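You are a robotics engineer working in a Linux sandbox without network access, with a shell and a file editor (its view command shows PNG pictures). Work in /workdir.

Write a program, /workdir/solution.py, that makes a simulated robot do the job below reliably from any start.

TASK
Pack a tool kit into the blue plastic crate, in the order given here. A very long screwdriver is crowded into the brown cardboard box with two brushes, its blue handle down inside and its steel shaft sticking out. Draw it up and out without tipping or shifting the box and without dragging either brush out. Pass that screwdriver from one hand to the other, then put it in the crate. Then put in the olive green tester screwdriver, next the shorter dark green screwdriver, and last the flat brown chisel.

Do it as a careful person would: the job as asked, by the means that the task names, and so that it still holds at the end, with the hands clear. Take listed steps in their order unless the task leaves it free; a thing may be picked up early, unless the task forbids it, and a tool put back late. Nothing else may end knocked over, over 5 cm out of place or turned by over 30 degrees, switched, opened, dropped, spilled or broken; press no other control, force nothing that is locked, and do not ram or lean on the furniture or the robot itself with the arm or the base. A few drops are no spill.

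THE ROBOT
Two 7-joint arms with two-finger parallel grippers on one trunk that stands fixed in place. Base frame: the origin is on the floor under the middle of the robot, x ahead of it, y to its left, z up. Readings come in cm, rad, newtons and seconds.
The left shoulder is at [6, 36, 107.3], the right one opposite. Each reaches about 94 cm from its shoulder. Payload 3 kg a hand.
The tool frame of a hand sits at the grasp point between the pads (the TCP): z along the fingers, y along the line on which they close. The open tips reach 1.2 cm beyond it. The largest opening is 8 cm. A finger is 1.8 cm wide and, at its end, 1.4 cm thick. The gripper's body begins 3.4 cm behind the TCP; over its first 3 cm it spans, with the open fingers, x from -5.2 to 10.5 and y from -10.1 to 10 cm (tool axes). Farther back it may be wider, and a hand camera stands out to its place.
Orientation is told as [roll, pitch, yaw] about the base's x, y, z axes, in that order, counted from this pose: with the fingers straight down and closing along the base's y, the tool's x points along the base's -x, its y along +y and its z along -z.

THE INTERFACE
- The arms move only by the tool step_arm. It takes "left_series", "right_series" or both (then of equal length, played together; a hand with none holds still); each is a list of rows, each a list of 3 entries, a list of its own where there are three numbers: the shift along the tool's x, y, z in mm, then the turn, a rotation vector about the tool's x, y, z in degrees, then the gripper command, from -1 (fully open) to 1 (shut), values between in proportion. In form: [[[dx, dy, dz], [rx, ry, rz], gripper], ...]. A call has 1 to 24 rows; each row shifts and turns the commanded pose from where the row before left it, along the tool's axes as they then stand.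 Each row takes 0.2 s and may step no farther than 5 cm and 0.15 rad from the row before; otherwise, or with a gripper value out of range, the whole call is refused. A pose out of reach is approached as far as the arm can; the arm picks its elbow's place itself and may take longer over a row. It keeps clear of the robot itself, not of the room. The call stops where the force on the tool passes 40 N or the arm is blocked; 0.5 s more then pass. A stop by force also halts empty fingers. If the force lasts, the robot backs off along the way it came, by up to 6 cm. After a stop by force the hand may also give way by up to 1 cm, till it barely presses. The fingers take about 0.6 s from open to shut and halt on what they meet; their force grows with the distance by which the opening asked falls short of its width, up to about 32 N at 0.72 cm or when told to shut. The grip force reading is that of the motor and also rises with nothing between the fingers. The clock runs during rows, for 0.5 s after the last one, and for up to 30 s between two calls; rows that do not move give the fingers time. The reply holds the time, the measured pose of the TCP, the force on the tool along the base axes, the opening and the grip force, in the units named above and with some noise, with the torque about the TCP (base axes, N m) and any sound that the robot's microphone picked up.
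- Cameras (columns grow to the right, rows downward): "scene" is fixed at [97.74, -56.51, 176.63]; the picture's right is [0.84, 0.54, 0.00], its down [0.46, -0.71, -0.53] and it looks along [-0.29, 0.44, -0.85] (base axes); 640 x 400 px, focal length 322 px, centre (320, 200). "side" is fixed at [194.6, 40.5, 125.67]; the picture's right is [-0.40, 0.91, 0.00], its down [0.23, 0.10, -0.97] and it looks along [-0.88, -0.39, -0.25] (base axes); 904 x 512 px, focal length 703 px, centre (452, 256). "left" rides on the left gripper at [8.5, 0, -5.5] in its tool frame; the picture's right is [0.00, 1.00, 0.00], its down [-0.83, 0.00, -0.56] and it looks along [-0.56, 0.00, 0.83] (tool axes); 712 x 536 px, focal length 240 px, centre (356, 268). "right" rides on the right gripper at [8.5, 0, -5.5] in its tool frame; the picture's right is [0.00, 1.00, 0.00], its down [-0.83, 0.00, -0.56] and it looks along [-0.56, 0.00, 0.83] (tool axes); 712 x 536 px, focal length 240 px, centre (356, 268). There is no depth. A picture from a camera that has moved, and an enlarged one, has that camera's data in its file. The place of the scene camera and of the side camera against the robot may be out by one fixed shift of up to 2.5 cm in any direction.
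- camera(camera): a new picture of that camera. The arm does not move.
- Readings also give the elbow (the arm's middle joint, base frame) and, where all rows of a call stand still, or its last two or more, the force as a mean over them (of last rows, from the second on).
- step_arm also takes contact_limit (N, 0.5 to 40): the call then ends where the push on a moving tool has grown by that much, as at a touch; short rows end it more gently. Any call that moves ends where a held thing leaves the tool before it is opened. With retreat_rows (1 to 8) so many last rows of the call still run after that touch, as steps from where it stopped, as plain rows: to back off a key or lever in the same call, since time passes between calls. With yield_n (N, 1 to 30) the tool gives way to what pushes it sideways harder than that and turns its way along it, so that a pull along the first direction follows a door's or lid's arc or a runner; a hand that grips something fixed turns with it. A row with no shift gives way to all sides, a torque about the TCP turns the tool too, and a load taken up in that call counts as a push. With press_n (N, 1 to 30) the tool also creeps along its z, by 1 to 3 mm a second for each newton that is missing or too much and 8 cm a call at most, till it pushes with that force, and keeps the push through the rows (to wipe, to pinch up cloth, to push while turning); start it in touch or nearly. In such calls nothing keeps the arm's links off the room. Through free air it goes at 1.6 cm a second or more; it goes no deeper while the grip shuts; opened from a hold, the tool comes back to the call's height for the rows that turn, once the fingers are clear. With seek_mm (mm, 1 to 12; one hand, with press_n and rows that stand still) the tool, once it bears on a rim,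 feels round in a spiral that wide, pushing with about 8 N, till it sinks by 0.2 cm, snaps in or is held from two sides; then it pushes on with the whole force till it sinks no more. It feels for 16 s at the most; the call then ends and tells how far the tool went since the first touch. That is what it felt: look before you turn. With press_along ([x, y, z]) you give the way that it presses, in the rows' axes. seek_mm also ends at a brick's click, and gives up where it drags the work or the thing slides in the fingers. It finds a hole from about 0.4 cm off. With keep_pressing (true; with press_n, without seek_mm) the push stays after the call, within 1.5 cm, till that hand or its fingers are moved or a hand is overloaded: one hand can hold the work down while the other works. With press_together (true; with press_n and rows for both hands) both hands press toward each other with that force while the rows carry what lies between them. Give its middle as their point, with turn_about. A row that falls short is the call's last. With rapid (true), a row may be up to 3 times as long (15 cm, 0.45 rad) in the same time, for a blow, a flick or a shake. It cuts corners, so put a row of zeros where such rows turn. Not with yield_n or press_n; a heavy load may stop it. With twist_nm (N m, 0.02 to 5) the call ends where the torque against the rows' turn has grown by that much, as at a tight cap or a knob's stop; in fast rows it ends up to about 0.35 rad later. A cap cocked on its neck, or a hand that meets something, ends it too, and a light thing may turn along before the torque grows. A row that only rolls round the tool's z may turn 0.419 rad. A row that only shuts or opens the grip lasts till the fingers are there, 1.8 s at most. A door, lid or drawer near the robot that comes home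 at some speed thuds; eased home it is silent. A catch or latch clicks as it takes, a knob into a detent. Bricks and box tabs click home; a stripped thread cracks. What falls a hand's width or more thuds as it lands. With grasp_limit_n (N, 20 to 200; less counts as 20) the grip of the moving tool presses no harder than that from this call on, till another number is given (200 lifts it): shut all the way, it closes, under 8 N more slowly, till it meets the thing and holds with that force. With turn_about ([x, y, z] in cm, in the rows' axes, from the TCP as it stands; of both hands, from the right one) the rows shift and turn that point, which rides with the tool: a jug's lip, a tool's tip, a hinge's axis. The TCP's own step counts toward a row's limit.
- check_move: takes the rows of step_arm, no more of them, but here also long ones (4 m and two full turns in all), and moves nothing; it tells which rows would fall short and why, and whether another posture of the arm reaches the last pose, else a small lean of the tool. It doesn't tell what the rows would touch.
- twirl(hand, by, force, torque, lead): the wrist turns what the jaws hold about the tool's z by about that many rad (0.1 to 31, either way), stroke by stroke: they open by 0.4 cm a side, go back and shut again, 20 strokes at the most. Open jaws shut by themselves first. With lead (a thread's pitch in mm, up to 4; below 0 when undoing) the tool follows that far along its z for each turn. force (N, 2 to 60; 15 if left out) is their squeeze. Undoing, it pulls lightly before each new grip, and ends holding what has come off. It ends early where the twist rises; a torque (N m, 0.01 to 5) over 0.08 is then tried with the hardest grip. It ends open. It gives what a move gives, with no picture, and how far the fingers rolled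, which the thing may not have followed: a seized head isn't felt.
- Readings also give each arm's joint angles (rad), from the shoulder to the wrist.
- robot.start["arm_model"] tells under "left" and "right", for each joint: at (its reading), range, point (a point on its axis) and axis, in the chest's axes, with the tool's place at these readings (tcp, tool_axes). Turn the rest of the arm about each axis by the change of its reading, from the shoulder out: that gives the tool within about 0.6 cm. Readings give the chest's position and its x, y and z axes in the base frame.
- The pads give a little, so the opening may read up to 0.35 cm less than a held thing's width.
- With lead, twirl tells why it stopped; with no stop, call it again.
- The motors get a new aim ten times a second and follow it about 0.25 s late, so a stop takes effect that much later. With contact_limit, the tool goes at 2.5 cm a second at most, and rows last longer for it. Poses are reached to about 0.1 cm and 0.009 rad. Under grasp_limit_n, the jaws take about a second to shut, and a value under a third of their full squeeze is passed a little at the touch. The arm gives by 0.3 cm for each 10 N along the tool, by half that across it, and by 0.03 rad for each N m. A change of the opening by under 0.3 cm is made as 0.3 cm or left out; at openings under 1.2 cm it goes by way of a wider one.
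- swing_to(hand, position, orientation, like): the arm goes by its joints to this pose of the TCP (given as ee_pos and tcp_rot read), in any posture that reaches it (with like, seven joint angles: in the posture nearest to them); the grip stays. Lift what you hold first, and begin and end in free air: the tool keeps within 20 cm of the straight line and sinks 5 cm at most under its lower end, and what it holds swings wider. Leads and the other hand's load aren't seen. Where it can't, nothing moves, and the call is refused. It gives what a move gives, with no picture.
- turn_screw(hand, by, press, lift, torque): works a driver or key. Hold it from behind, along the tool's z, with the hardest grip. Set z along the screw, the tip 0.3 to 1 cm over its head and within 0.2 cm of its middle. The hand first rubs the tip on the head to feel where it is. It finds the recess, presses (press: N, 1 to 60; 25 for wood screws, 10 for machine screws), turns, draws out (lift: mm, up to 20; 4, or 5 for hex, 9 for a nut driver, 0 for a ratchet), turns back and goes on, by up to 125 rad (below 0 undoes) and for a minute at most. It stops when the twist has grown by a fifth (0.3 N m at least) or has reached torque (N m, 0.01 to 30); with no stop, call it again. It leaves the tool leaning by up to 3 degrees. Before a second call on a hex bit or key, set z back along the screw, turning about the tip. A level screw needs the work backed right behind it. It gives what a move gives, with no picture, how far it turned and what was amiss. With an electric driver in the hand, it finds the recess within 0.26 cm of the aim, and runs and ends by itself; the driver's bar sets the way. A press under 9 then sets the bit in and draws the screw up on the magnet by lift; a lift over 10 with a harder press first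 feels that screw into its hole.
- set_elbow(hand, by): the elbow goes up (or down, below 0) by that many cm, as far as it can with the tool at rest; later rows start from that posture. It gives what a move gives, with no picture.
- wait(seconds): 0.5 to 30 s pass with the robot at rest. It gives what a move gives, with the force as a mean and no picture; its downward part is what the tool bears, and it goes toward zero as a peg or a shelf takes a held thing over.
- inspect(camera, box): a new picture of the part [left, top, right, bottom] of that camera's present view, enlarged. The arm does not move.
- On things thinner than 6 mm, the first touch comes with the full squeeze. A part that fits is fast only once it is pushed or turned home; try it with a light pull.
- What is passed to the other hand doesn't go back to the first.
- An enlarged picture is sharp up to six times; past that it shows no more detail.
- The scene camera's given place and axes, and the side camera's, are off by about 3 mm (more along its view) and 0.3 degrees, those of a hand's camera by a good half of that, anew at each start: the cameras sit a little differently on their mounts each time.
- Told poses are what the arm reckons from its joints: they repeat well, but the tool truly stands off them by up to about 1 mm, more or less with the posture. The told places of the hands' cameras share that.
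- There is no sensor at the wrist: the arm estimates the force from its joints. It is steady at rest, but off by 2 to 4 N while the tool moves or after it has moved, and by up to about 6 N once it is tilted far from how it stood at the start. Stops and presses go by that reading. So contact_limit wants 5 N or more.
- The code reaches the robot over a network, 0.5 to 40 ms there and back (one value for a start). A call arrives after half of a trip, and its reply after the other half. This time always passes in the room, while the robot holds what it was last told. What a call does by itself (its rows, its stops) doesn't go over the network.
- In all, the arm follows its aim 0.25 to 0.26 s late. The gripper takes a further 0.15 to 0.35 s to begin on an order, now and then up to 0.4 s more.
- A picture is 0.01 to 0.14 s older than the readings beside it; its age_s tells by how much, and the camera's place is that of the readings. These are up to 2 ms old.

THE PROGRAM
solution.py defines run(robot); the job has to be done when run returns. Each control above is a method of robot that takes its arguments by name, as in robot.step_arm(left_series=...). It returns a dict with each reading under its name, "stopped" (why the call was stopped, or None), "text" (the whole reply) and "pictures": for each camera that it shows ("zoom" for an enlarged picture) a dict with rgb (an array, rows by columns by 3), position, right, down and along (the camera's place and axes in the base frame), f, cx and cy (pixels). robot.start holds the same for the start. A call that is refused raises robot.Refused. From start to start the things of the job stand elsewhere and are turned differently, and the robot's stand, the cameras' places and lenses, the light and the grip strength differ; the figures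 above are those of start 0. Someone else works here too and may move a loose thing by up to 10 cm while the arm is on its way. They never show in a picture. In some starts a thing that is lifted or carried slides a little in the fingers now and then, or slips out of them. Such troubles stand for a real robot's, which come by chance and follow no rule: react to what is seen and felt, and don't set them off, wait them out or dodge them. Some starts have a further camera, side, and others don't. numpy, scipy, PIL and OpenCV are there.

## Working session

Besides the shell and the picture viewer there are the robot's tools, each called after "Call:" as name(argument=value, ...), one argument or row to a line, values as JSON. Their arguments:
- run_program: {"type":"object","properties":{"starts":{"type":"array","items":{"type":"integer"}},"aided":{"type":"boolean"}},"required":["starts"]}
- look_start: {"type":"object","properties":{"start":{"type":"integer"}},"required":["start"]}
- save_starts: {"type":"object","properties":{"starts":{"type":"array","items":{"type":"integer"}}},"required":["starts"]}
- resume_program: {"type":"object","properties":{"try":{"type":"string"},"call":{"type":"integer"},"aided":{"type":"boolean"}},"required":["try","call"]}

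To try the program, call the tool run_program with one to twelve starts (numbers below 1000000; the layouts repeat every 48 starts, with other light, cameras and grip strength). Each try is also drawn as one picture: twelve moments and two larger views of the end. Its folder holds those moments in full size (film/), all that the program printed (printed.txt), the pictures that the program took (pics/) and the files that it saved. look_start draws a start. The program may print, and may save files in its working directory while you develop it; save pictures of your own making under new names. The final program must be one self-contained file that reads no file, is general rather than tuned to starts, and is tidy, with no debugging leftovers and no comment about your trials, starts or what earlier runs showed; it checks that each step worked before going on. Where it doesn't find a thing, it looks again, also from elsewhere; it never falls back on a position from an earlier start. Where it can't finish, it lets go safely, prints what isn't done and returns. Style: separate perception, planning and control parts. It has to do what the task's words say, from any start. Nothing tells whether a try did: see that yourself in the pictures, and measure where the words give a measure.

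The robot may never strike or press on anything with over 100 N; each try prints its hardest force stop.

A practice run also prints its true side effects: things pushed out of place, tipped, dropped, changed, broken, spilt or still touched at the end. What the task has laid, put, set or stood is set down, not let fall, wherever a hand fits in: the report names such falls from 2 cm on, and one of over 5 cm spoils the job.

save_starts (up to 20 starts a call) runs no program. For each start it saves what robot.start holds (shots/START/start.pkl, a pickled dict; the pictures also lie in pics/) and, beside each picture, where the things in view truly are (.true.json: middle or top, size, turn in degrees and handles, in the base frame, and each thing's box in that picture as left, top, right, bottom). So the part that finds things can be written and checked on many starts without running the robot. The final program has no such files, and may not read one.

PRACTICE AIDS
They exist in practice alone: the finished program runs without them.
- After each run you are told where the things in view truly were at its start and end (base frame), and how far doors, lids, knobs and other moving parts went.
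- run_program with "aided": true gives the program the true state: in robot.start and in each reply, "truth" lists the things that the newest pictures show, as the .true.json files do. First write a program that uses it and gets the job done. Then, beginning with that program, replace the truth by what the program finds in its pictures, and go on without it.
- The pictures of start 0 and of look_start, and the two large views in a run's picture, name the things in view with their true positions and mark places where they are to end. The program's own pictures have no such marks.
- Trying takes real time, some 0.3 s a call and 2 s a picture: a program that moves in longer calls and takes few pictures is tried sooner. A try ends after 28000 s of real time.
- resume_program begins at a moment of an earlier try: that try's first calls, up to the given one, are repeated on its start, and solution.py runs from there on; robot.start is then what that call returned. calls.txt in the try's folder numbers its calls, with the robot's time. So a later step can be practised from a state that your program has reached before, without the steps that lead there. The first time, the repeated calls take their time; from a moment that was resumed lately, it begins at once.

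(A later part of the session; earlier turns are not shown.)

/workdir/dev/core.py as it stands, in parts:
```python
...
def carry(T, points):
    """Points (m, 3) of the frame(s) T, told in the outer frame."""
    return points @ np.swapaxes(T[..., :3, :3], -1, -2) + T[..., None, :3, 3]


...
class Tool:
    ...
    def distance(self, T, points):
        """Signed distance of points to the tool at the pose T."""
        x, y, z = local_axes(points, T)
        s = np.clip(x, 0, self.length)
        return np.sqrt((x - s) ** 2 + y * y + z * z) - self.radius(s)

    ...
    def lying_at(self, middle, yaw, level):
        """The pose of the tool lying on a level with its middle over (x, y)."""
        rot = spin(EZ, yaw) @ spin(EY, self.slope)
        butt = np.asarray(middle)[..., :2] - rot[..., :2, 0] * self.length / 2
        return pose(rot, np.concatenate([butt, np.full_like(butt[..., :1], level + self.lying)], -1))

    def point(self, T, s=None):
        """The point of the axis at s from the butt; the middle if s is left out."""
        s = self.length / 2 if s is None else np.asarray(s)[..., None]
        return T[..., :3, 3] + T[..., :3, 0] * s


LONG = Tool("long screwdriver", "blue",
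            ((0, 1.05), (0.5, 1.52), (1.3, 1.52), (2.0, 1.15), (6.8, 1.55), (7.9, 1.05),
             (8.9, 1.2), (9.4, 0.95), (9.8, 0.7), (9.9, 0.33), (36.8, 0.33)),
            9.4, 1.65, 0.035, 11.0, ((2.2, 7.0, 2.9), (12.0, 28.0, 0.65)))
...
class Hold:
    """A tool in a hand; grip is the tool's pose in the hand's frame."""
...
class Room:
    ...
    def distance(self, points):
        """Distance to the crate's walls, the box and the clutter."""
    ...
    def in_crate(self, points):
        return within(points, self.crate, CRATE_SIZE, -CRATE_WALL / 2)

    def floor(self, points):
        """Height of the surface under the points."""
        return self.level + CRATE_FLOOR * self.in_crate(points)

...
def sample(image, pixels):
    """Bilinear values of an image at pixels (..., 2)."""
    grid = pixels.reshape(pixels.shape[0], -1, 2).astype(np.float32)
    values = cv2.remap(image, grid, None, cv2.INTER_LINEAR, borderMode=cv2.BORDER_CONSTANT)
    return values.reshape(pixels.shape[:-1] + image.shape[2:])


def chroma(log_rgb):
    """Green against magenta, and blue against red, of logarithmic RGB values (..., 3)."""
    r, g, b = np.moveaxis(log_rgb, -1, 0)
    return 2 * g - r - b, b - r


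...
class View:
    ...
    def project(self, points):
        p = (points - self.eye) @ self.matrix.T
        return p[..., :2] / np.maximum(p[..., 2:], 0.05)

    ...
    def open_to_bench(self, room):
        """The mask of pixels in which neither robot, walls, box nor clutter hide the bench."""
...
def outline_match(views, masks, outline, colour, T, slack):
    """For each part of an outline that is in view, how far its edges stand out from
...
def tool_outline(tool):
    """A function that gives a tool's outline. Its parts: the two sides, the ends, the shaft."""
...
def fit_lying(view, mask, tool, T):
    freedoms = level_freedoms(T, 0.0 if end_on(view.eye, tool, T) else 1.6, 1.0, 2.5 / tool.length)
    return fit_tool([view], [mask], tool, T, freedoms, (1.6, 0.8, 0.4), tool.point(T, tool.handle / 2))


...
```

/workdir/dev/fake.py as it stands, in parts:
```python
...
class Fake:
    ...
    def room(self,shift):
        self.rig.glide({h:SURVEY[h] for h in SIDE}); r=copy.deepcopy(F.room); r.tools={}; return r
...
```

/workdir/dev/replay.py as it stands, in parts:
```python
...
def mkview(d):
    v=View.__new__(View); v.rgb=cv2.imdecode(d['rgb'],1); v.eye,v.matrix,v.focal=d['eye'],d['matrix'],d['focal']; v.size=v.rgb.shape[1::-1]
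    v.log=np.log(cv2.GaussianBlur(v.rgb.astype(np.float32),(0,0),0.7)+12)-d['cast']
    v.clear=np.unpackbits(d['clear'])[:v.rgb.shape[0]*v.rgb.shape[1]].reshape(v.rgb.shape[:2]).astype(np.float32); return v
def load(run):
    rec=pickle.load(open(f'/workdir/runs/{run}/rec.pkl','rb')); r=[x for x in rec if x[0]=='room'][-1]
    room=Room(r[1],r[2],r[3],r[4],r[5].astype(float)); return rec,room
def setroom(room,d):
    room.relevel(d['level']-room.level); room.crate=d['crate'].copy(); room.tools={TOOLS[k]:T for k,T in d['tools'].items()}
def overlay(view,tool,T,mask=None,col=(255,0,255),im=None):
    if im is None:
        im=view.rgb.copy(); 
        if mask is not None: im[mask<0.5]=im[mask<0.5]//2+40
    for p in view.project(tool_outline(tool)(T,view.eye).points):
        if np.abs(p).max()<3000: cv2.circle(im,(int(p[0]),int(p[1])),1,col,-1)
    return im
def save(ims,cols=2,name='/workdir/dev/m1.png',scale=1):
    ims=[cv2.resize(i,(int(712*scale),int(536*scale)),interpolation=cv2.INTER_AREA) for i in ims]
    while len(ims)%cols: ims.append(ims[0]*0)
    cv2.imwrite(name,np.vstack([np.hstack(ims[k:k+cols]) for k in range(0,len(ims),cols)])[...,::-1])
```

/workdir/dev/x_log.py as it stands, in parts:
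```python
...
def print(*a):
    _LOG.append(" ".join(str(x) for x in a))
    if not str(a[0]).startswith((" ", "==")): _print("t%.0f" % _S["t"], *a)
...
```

```bash
cd /workdir && for s in 75 53 70 79; do echo "== $s"; grep -v "^    #" runs/017_start$s/log.txt | grep -B4 "is in the crate" | grep "again\|sight" | cut -c1-250; done; grep -h "  held" runs/017*/log.txt | cut -c24-170
```

```text
== 75
  sight long screwdriver  true ([98.4, 26.1, 77.2], -14.0, 23) 0.0s
  again long screwdriver [98.04 26.24 77.19] -14 s0.37 v0.70 expected [98.24 25.99 77.19] true ([98.4, 26.1, 77.2], -14.0, 23) 0.0s
  again tester screwdriver [90.64 22.93 76.92] 3 s0.71 v1.00 expected [90.55 23.01 76.92] true ([90.5, 22.9, 76.9], 3.0, 23) 0.0s
  again short screwdriver [87.06 24.35 76.98] 176 s0.67 v1.00 expected [86.81 24.28 76.98] true ([87.0, 24.4, 76.9], 175.0, 67) 0.0s
  again chisel [87.52 23.98 76.77] 10 s0.48 v1.00 expected [88.03 24.05 76.77] true ([87.8, 24.0, 78.1], -170.0, 1) 0.0s
== 53
  again long screwdriver [94.89 33.1  77.27] 25 s0.46 v0.65 expected [95.33 33.42 77.27] true ([95.4, 33.1, 77.2], 25.0, 68) 0.0s
  again tester screwdriver [90.51 22.52 76.93] -36 s0.52 v1.00 expected [91.27 23.02 76.93] true ([90.9, 22.6, 76.9], -35.0, 67) 0.0s
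  again short screwdriver [88.84 34.87 77.01] 48 s0.70 v1.00 expected [89.1  34.29 77.01] true ([88.8, 34.8, 76.9], 48.0, 157) 0.0s
  sight chisel [83.58 33.67 76.78] 165 s0.48 v1.00 | [97.36 26.17 76.78] 4 s0.00 v1.00 | [96.34 39.72 76.78] 4 s0.00 v1.00 true ([83.5, 33.5, 77.4], 165.0, 13) 0.8s
== 70
  sight long screwdriver [83.46 26.49 77.24] -78 s0.36 v0.66 true ([77.9, 29.4, 77.2], -109.0, 157) 0.0s
  sight tester screwdriver [79.63 21.75 76.96] -55 s0.42 v1.00 | [76.88 25.45 76.96] 130 s0.38 v1.00 true ([79.8, 21.5, 77.2], -56.0, 10) 0.1s
  again tester screwdriver [79.63 21.75 76.96] -55 s0.42 v1.00 | [79.64 21.75 76.96] -55 s0.42 v1.00 | [76.88 25.45 76.96] 130 s0.38 v1.00 expected [79.68 21.53 76.96] true ([79.8, 21.5, 77.2], -56.0, 10) 0.1s
  again short screwdriver [75.04 30.53 77.02] -125 s0.62 v1.00 expected [75.25 30.63 77.02] true ([75.1, 30.5, 76.9], -126.0, 23) 0.0s
  again chisel [70.29 37.92 76.81] 154 s0.46 v1.00 expected [70.51 37.76 76.81] true ([70.5, 37.8, 76.7], -25.0, 1) 0.0s
== 79
  sight long screwdriver  true ([91.5, 21.1, 77.2], -150.0, 68) 0.0s
  again long screwdriver [92.93 22.14 77.24] -150 s0.34 v0.65 expected [91.61 21.8  77.24] true ([91.5, 21.1, 77.2], -150.0, 68) 0.1s
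  again tester screwdriver [89.36 26.48 76.94] -2 s0.56 v1.00 expected [89.58 26.58 76.94] true ([89.8, 26.6, 76.9], -2.0, 23) 0.0s
  again short screwdriver [83.72 20.21 77.  ] -176 s0.63 v1.00 expected [84.18 19.87 77.  ] true ([83.9, 20.4, 76.9], -176.0, 23) 0.0s
  again chisel [85.96 22.8  76.78] -6 s0.49 v1.00 expected [86.19 22.66 76.78] true ([86.0, 22.9, 76.7], 175.0, 1) 0.0s
 expected [ 67.36 -25.13  92.82] seen [ 66.49 -27.32  89.11] -83 s0.51 v0.66 turn 20.6 true ([66.7, -26.7, 90.1], -82.0, 25) 1.0s
 expected [ 65.19 -28.24  87.01] seen [ 65.6  -27.93  87.85] -83 s0.61 v0.70 turn 4.3 true ([65.7, -28.0, 88.0], -83.0, 6) 0.1s
 expected [ 91.14  22.1  101.47] seen [ 91.17  22.1  101.53] -9 s0.73 v0.87 turn 0.2 true ([91.3, 22.1, 101.6], -9.0, 46) 0.1s
 expected [ 70.07 -16.42  85.28] seen [ 68.09 -16.41  82.5 ] -102 s0.60 v0.55 turn 22.8 true ([68.0, -16.4, 82.3], -102.0, 21) 0.7s
 expected [ 73.13 -18.14  85.9 ] seen [ 70.11 -17.59  82.54] -102 s0.81 v0.46 turn 25.3 true ([70.1, -17.5, 82.5], -102.0, 28) 0.9s
 expected [ 75.53 -18.62  87.69] seen [ 74.41 -18.21  86.54] -105 s0.69 v0.72 turn 9.7 true ([74.4, -18.2, 86.4], -105.0, 24) 0.1s
 expected [ 94.1   31.39 101.71] seen [ 94.16  31.4  101.46] 49 s0.82 v0.80 turn 0.2 true ([94.2, 31.5, 101.6], 49.0, 61) 0.1s
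 expected [ 67.01 -15.32  91.94] seen [ 69.26 -11.8   92.68] 65 s0.47 v0.25 turn 0.0 true ([68.0, -15.7, 91.1], 59.0, 58) 2.9s
 expected [ 68.97 -15.32  99.2 ] seen [ 63.54 -11.45  89.72] 88 s0.29 v0.22 turn 38.9 true ([67.6, -19.2, 97.7], 58.0, 57) 3.4s
 expected [ 68.97 -15.32  99.2 ] seen [ 66.65 -18.59  98.33] 63 s0.61 v0.82 turn 0.1 true ([67.6, -19.2, 97.7], 58.0, 57) 0.2s
 expected [ 65.85 -14.95  84.93] seen [ 66.07 -14.98  85.25] 74 s0.55 v0.17 turn 1.1 true ([66.9, -15.3, 84.3], 70.0, 57) 3.1s
 expected [ 67.75 -14.74  85.89] seen [ 68.52 -12.54  86.4 ] 75 s0.51 v0.28 turn 2.5 true ([68.8, -15.1, 85.4], 71.0, 47) 0.2s
 expected [ 66.95 -14.75  86.74] seen [ 64.04 -11.88  79.32] 86 s0.25 v0.22 turn 19.9 true ([67.3, -17.3, 85.9], 73.0, 47) 3.8s
 expected [ 66.6  -29.33  85.31] seen [ 65.57 -29.53  83.37] -79 s0.52 v0.59 turn 17.2 true ([65.6, -29.3, 83.3], -79.0, 33) 0.4s
 expected [ 69.73 -28.78  86.  ] seen [ 69.79 -28.74  86.19] -86 s0.63 v0.60 turn 1.3 true ([69.7, -28.6, 86.0], -86.0, 19) 0.1s
 expected [ 95.24  33.48 102.33] seen [ 95.29  33.49 102.27] 27 s0.73 v0.85 turn 0.3 true ([95.2, 33.4, 102.2], 27.0, 68) 0.1s
 expected [ 71.41 -29.3   86.47] seen [ 70.72 -30.97  84.81] -85 s0.88 v0.08 turn 17.7 true ([70.9, -30.6, 85.1], -84.0, 47) 2.5s
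 expected [ 71.41 -29.3   86.47] seen [ 70.55 -30.64  84.38] -82 s0.60 v0.85 turn 24.8 true ([70.7, -30.8, 84.7], -81.0, 50) 0.7s
 expected [ 67.81 -27.36  87.78] seen [ 67.86 -26.48  88.13] -83 s0.48 v0.66 turn 0.7 true ([68.0, -27.7, 88.0], -83.0, 45) 0.1s
 expected [ 81.61  27.47 101.51] seen [ 81.95  28.21 101.05] 63 s0.83 v0.74 turn 1.9 true ([82.2, 28.5, 101.0], 63.0, 88) 0.2s
 expected [ 81.74  27.41 101.82] seen [ 81.71  27.33 101.83] 64 s0.80 v0.74 turn 0.0 true ([81.9, 27.7, 101.7], 64.0, 92) 0.1s
 expected [ 67.19 -23.01  86.4 ] seen [ 63.77 -23.96  82.98] -93 s0.49 v0.74 turn 24.3 true ([64.0, -23.3, 82.9], -91.0, 33) 1.2s
 expected [ 63.89 -24.4   84.8 ] seen [ 62.14 -24.58  82.43] -78 s0.67 v0.85 turn 22.2 true ([62.1, -24.5, 82.3], -77.0, 35) 0.7s
 expected [ 64.77 -25.05  88.07] seen [ 63.92 -25.36  86.27] -84 s0.68 v0.85 turn 12.3 true ([63.9, -25.2, 86.1], -84.0, 43) 0.1s
 expected [ 85.62  22.71 100.54] seen [ 85.4   22.96 100.61] -49 s0.70 v0.93 turn 3.4 true ([85.5, 22.9, 100.7], -49.0, 4) 0.1s
 expected [ 85.19  23.26 101.19] seen [ 85.18  23.27 101.19] -50 s0.70 v0.93 turn 0.0 true ([85.3, 23.2, 101.2], -49.0, 3) 0.1s
 expected [ 58.6  -11.76  89.35] seen [ 58.6  -11.86  89.42] 128 s0.48 v0.64 turn 0.3 true ([58.5, -11.9, 89.2], 129.0, 40) 0.2s
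 expected [ 69.75  31.44 100.38] seen [69.8  31.37 99.81] 152 s0.77 v0.94 turn 0.7 true ([69.9, 31.4, 100.3], 152.0, 69) 0.1s
 expected [ 60.18 -28.95  91.8 ] seen [ 53.81 -31.51  87.6 ] -63 s0.60 v0.82 turn 53.8 true ([53.5, -31.4, 87.1], -62.0, 147) 3.0s
 expected [ 57.15 -28.55  90.79] seen [ 56.8  -27.6   90.52] -89 s0.74 v0.66 turn 1.4 true ([56.9, -28.1, 90.4], -89.0, 163) 0.1s
 expected [ 77.89  29.88 100.17] seen [ 77.67  29.23 100.32] -109 s0.72 v0.55 turn 0.4 true ([77.7, 29.5, 100.1], -109.0, 175) 0.1s
 expected [ 71.37 -21.87  84.34] seen [ 69.17 -21.42  81.62] -108 s0.67 v0.68 turn 19.8 true ([69.3, -21.2, 81.6], -108.0, 22) 0.5s
 expected [ 63.88 -22.54  83.7 ] seen [ 62.5  -22.98  80.94] -73 s0.70 v0.72 turn 16.6 true ([62.6, -22.9, 81.2], -73.0, 16) 0.3s
 expected [ 63.22 -29.39  86.35] seen [ 60.77 -30.49  82.84] -75 s0.66 v0.70 turn 24.0 true ([61.0, -30.5, 83.0], -74.0, 25) 0.6s
 expected [ 63.14 -24.4   92.51] seen [ 62.66 -24.87  91.23] -77 s0.69 v0.72 turn 8.1 true ([62.7, -24.7, 91.2], -77.0, 8) 0.2s
 expected [ 98.4   25.72 102.79] seen [ 98.24  25.82 102.49] -16 s0.72 v0.90 turn 0.5 true ([98.3, 25.9, 102.7], -16.0, 30) 0.1s
 expected [ 74.06 -12.3   86.47] seen [ 77.96 -14.53  85.83] 139 s0.38 v0.66 turn 5.0 true ([75.3, -11.4, 87.7], 135.0, 22) 3.0s
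 expected [ 74.06 -12.3   86.47] seen [ 73.81 -12.1   86.47] 142 s0.54 v0.73 turn 0.3 true ([75.3, -11.4, 87.7], 135.0, 22) 0.1s
 expected [ 72.56 -14.14  87.  ] seen [ 76.78 -16.48  86.23] 139 s0.38 v0.61 turn 5.3 true ([74.2, -13.3, 87.8], 135.0, 20) 2.9s
 expected [ 72.56 -14.14  87.  ] seen [ 73.01 -14.04  86.61] 141 s0.55 v0.73 turn 2.1 true ([74.3, -13.4, 87.8], 135.0, 20) 0.1s
 expected [ 91.34  21.76 100.4 ] seen [ 91.24  21.29 101.33] 115 s0.76 v0.72 turn 3.4 true ([91.4, 21.2, 101.1], 115.0, 74) 0.1s
 expected [91.42 21.74 99.66] seen [91.45 21.81 99.79] -151 s0.69 v0.92 turn 0.4 true ([91.4, 21.7, 99.6], -151.0, 51) 0.1s
 expected [ 59.67 -22.92  88.41] seen [ 58.19 -23.73  86.12] -77 s0.59 v0.68 turn 18.3 true ([58.1, -23.3, 85.8], -77.0, 79) 0.6s
 expected [ 60.02 -27.63  86.02] seen [ 59.87 -27.03  85.82] -89 s0.70 v0.69 turn 1.7 true ([59.9, -27.1, 85.6], -89.0, 77) 0.1s
 expected [82.02 27.25 99.74] seen [82.13 27.19 99.5 ] -31 s0.71 v0.94 turn 0.8 true ([82.0, 27.2, 99.6], -30.0, 40) 0.1s
 expected [81.31 -6.82 95.48] seen [80.76 -6.76 95.47] -5 s0.48 v0.58 turn 0.6 true ([81.2, -6.8, 95.5], -5.0, 51) 0.2s
 expected [ 71.93  28.   100.28] seen [ 72.21  28.17 100.91] 21 s0.75 v0.95 turn 5.0 true ([72.3, 28.2, 100.8], 21.0, 104) 0.1s
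 expected [ 72.05  28.16 100.54] seen [ 72.06  28.15 100.44] 20 s0.80 v0.95 turn 0.3 true ([72.1, 28.2, 100.4], 20.0, 106) 0.1s
```

```bash
cd /workdir && cat > /tmp/a.py <<'E'
from replay import *
import re
ims=[]
for f in sorted(glob.glob('/workdir/runs/01[4-9]*/rec.pkl')):
    run=f.split('/')[-2]; rec,room=load(run)
    H=[r for r in rec if r[0]=='held']; out=[]
    for r in H:
        h=Hold(r[2],LONG,r[4]); T=r[5]@r[4]; c,yaw,_=r[6]; d=np.array(c)-LONG.point(T)
        out.append('%s s%.0f e%.1f'%(r[2][0],h.place,np.linalg.norm(d)))
    print(run,out)
    for r in rec:
        if r[0]=='again' and r[3]==LONG.name:
            setroom(room,r[2])
            if room.in_crate(LONG.point(r[4])):
                v=mkview(r[1][0]); m=v.open_to_bench(room); s=fit_lying(v,m,LONG,r[4]); mt=outline_match([v],[m],tool_outline(LONG),'blue',s.pose,0.2)[0]
                print('    %.2f'%s.score,{int(k):round(float(x),2) for k,x in mt.items()}); ims.append(overlay(v,LONG,s.pose,m))
save(ims[2:14],cols=4,scale=0.62)
E
dev/py /tmp/a.py
```

```text
014_start12 ['r s26 e2.3', 'l s15 e0.6', 'l s14 e0.3']
    0.37 {0: 0.3, 1: 0.34, 2: 0.52, 3: 0.54}
014_start4 ['r s6 e0.2', 'l s18 e0.6', 'l s17 e0.7']
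    0.37 {0: 0.36, 1: 0.27, 2: 0.69, 3: 0.59}
016_start4 ['r s25 e3.1', 'r s25 e0.5', 'l s12 e0.4']
    0.38 {0: 0.42, 1: 0.26, 2: 0.79, 3: 0.55}
017_start48 ['r s26 e3.2', 'r s25 e1.1', 'l s6 e0.2']
    0.42 {0: 0.34, 1: 0.38, 2: 0.69, 3: 0.56}
017_start50 ['r s28 e3.6', 'r s28 e4.6', 'r s28 e1.8', 'l s7 e0.2']
    0.41 {0: 0.4, 1: 0.3, 2: 0.76, 3: 0.56}
017_start51 ['r s7 e1.4', 'r s3 e4.4', 'r s3 e4.4', 'r s7 e1.3', 'r s7 e1.2', 'r s5 e2.7']
017_start53 ['r s25 e2.2', 'r s25 e0.2', 'l s6 e0.2']
    0.46 {0: 0.37, 1: 0.5, 2: 0.76, 3: 0.59}
017_start54 ['r s24 e2.0', 'r s24 e2.4', 'r s23 e0.4', 'l s7 e1.3', 'l s6 e0.4']
    0.42 {0: 0.41, 1: 0.31, 2: 0.82, 3: 0.56}
017_start66 ['r s28 e4.7', 'r s27 e3.1', 'r s28 e2.2', 'l s13 e0.3', 'l s14 e0.1']
    0.35 {0: 0.29, 1: 0.29, 2: 0.53, 3: 0.49}
017_start68 ['r s2 e0.2', 'l s12 e0.2']
    0.35 {0: 0.25, 1: 0.25, 2: 0.74, 3: 0.58}
017_start70 ['r s28 e8.5', 'r s27 e0.6', 'l s14 e0.4']
    0.31 {0: 0.21, 1: 0.4, 2: 0.56, 3: 0.47}
017_start75 ['r s28 e3.5', 'r s28 e2.8', 'r s29 e4.2', 'r s29 e1.4', 'l s7 e0.2']
    0.37 {0: 0.22, 1: 0.45, 2: 0.86, 3: 0.58}
017_start79 ['r s7 e2.0', 'r s7 e2.0', 'r s7 e2.0', 'r s7 e2.1', 'l s18 e0.9', 'l s18 e0.1']
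    0.34 {0: 0.33, 1: 0.24, 2: 0.68, 3: 0.57}
017_start84 ['r s28 e3.1', 'r s28 e0.7', 'l s14 e0.2']
    0.35 {0: 0.27, 1: 0.46, 2: 0.47, 3: 0.53}
017_start85 ['r s2 e0.1', 'l s12 e0.7', 'l s12 e0.2']
    0.34 {0: 0.22, 1: 0.38, 2: 0.72, 3: 0.54}
```

View /workdir/dev/m1.png

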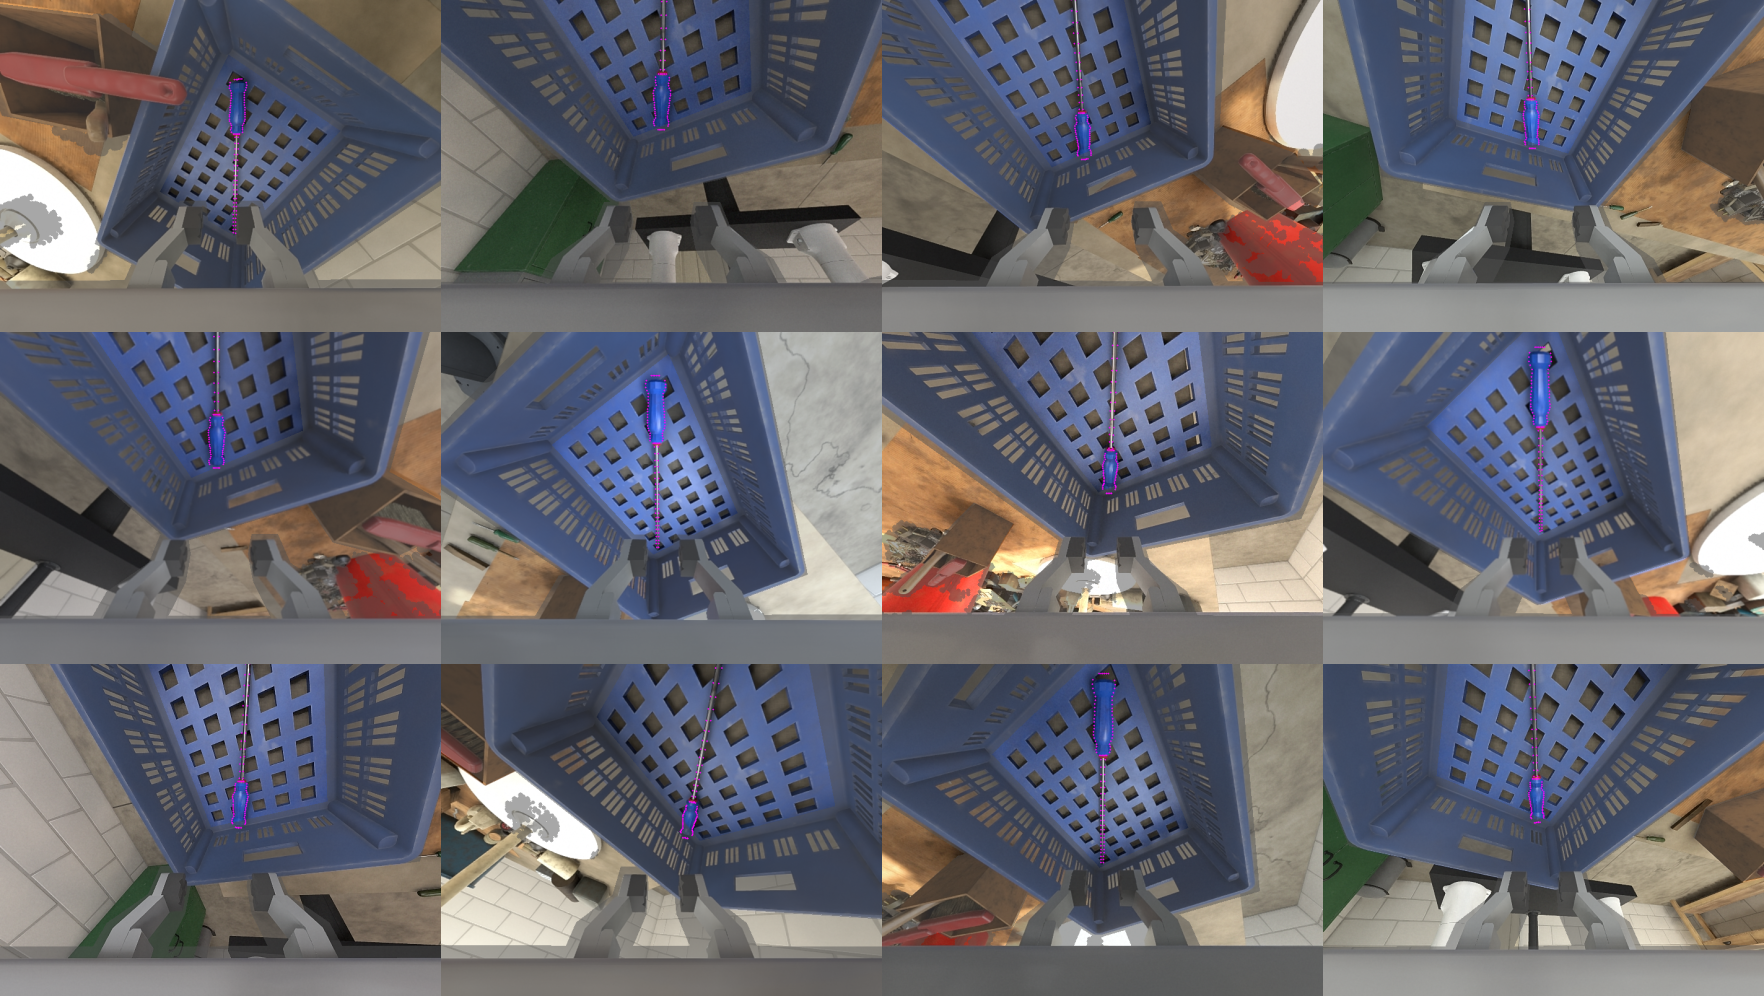

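```bash
cd /workdir && cat > /tmp/a.py <<'E'
from replay import *
for f in sorted(glob.glob('/workdir/runs/01[4-9]*/rec.pkl')):
    run=f.split('/')[-2]; rec,room=load(run); seen=set()
    for r in rec:
        if r[0] in('again','sight') and r[3]==LONG.name and r[-1] is not None:
            setroom(room,r[2]); c,yaw,_=r[-1]; inc=bool(room.in_crate(np.array(c)))
            if (r[0],inc) in seen or (inc and r[0]=='sight'): continue
            seen.add((r[0],inc))
            v=mkview(r[1][-1]); m=v.open_to_bench(room); T=fit_lying(v,m,LONG,LONG.lying_at(np.array(c),np.radians(yaw),room.floor(np.array(c)))).pose
            skin=np.vstack([LONG.point(T,np.linspace(1,8.5,30))+T[:3,1]*k for k in np.linspace(-0.8,0.8,7)])
            ok=sample(m,v.project(skin))>0.99
            if ok.sum()<20: continue
            g,b=chroma(sample(v.log,v.project(skin))[ok]); o='%s %s %d handle b %s g %s'%(run[4:],r[0],inc,np.percentile(b,[10,30,50,90]),np.percentile(g,[10,50,90]))
            if inc:
                P=carry(room.crate,np.c_[np.random.uniform(-17,17,3000),np.random.uniform(-12,12,3000),np.full(3000,1.2)]); P=P[LONG.distance(T,P)>1.2]; P=P[sample(m,v.project(P))>0.99]
                g,b=chroma(sample(v.log,v.project(P))); o+=' crate b %s g %s'%(np.percentile(b,[50,90,99]),np.percentile(g[b>0.4],[10,50,90]))
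            print(o)
E
dev/py /tmp/a.py
```

```text
start12 sight 0 handle b [0.92 1.07 1.16 1.34] g [-0.34 -0.29 -0.21]
start12 again 0 handle b [0.16 0.91 1.06 1.23] g [-0.88 -0.31 -0.27]
start12 again 1 handle b [1.03 1.15 1.26 1.48] g [-0.32 -0.27 -0.16] crate b [0.68 0.78 0.88] g [-0.27 -0.25 -0.23]
start4 sight 0 handle b [0.91 1.05 1.17 1.36] g [-0.33 -0.29 -0.21]
start4 again 0 handle b [0.77 0.95 1.12 1.32] g [-0.34 -0.3  -0.25]
start4 again 1 handle b [1.04 1.21 1.25 1.4 ] g [-0.34 -0.28 -0.2 ] crate b [0.65 0.77 0.88] g [-0.27 -0.25 -0.22]
start4 sight 0 handle b [0.92 1.06 1.17 1.34] g [-0.33 -0.29 -0.22]
start4 again 0 handle b [-0.65 -0.16  0.69  1.24] g [-1.05 -0.35 -0.26]
start4 again 1 handle b [1.1  1.27 1.34 1.47] g [-0.31 -0.25 -0.17] crate b [0.63 0.76 0.85] g [-0.27 -0.25 -0.22]
start48 sight 0 handle b [0.97 1.09 1.18 1.35] g [-0.32 -0.27 -0.19]
start48 again 0 handle b [0.87 1.07 1.15 1.35] g [-0.32 -0.28 -0.21]
start48 again 1 handle b [1.13 1.3  1.39 1.5 ] g [-0.3  -0.22 -0.15] crate b [0.72 0.83 0.91] g [-0.28 -0.26 -0.23]
start50 sight 0 handle b [1.01 1.12 1.18 1.36] g [-0.32 -0.27 -0.19]
start50 again 0 handle b [0.9  1.11 1.18 1.32] g [-0.32 -0.28 -0.22]
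start50 again 1 handle b [1.06 1.26 1.35 1.51] g [-0.29 -0.21 -0.12] crate b [0.66 0.76 0.82] g [-0.27 -0.25 -0.23]
start51 sight 0 handle b [0.92 1.01 1.09 1.26] g [-0.32 -0.29 -0.22]
start51 again 0 handle b [0.83 0.98 1.07 1.21] g [-0.35 -0.31 -0.27]
start53 sight 0 handle b [0.97 1.06 1.13 1.27] g [-0.32 -0.27 -0.21]
start53 again 0 handle b [-0.24  0.73  0.92  1.15] g [-0.99 -0.31 -0.28]
start53 again 1 handle b [1.08 1.23 1.35 1.54] g [-0.29 -0.22 -0.12] crate b [0.66 0.8  0.9 ] g [-0.27 -0.24 -0.21]
start54 sight 0 handle b [0.99 1.08 1.15 1.31] g [-0.32 -0.28 -0.21]
start54 again 1 handle b [1.07 1.23 1.29 1.42] g [-0.29 -0.24 -0.17] crate b [0.65 0.79 0.85] g [-0.27 -0.25 -0.23]
start66 sight 0 handle b [0.78 0.96 1.04 1.23] g [-0.33 -0.29 -0.25]
start66 again 0 handle b [0.11 0.84 0.98 1.12] g [-0.84 -0.32 -0.29]
start66 again 1 handle b [0.88 1.08 1.18 1.42] g [-0.3  -0.24 -0.15] crate b [0.59 0.75 0.83] g [-0.26 -0.22 -0.2 ]
start68 sight 0 handle b [0.82 1.   1.16 1.33] g [-0.31 -0.28 -0.19]
start68 again 0 handle b [0.81 0.97 1.07 1.28] g [-0.33 -0.29 -0.22]
start68 again 1 handle b [1.02 1.18 1.25 1.42] g [-0.34 -0.28 -0.22] crate b [0.68 0.8  0.86] g [-0.29 -0.25 -0.22]
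start70 sight 0 handle b [0.88 1.13 1.26 1.43] g [-0.29 -0.23 -0.16]
start70 again 0 handle b [1.03 1.23 1.32 1.47] g [-0.3  -0.21 -0.12]
start70 again 1 handle b [0.82 1.05 1.24 1.5 ] g [-0.29 -0.24 -0.13] crate b [0.67 0.8  0.85] g [-0.27 -0.25 -0.23]
start75 sight 0 handle b [1.   1.12 1.2  1.38] g [-0.32 -0.28 -0.19]
start75 again 0 handle b [-0.36  0.83  1.03  1.25] g [-0.99 -0.32 -0.26]
start75 again 1 handle b [1.03 1.22 1.29 1.46] g [-0.32 -0.27 -0.18] crate b [0.67 0.81 0.9 ] g [-0.28 -0.24 -0.21]
start79 sight 0 handle b [1.   1.11 1.18 1.32] g [-0.33 -0.28 -0.21]
start79 again 0 handle b [0.91 1.14 1.2  1.34] g [-0.33 -0.29 -0.21]
start79 again 1 handle b [1.1  1.25 1.34 1.45] g [-0.31 -0.25 -0.19] crate b [0.69 0.81 0.91] g [-0.28 -0.26 -0.23]
start84 sight 0 handle b [0.94 1.07 1.13 1.23] g [-0.34 -0.28 -0.23]
start84 again 1 handle b [0.98 1.13 1.21 1.46] g [-0.33 -0.27 -0.14] crate b [0.59 0.76 0.85] g [-0.27 -0.24 -0.2 ]
start85 sight 0 handle b [0.98 1.08 1.16 1.31] g [-0.32 -0.28 -0.22]
start85 again 0 handle b [0.88 0.95 1.03 1.25] g [-0.34 -0.3  -0.23]
start85 again 1 handle b [1.02 1.18 1.34 1.53] g [-0.3  -0.23 -0.11] crate b [0.68 0.83 0.9 ] g [-0.27 -0.25 -0.23]
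```

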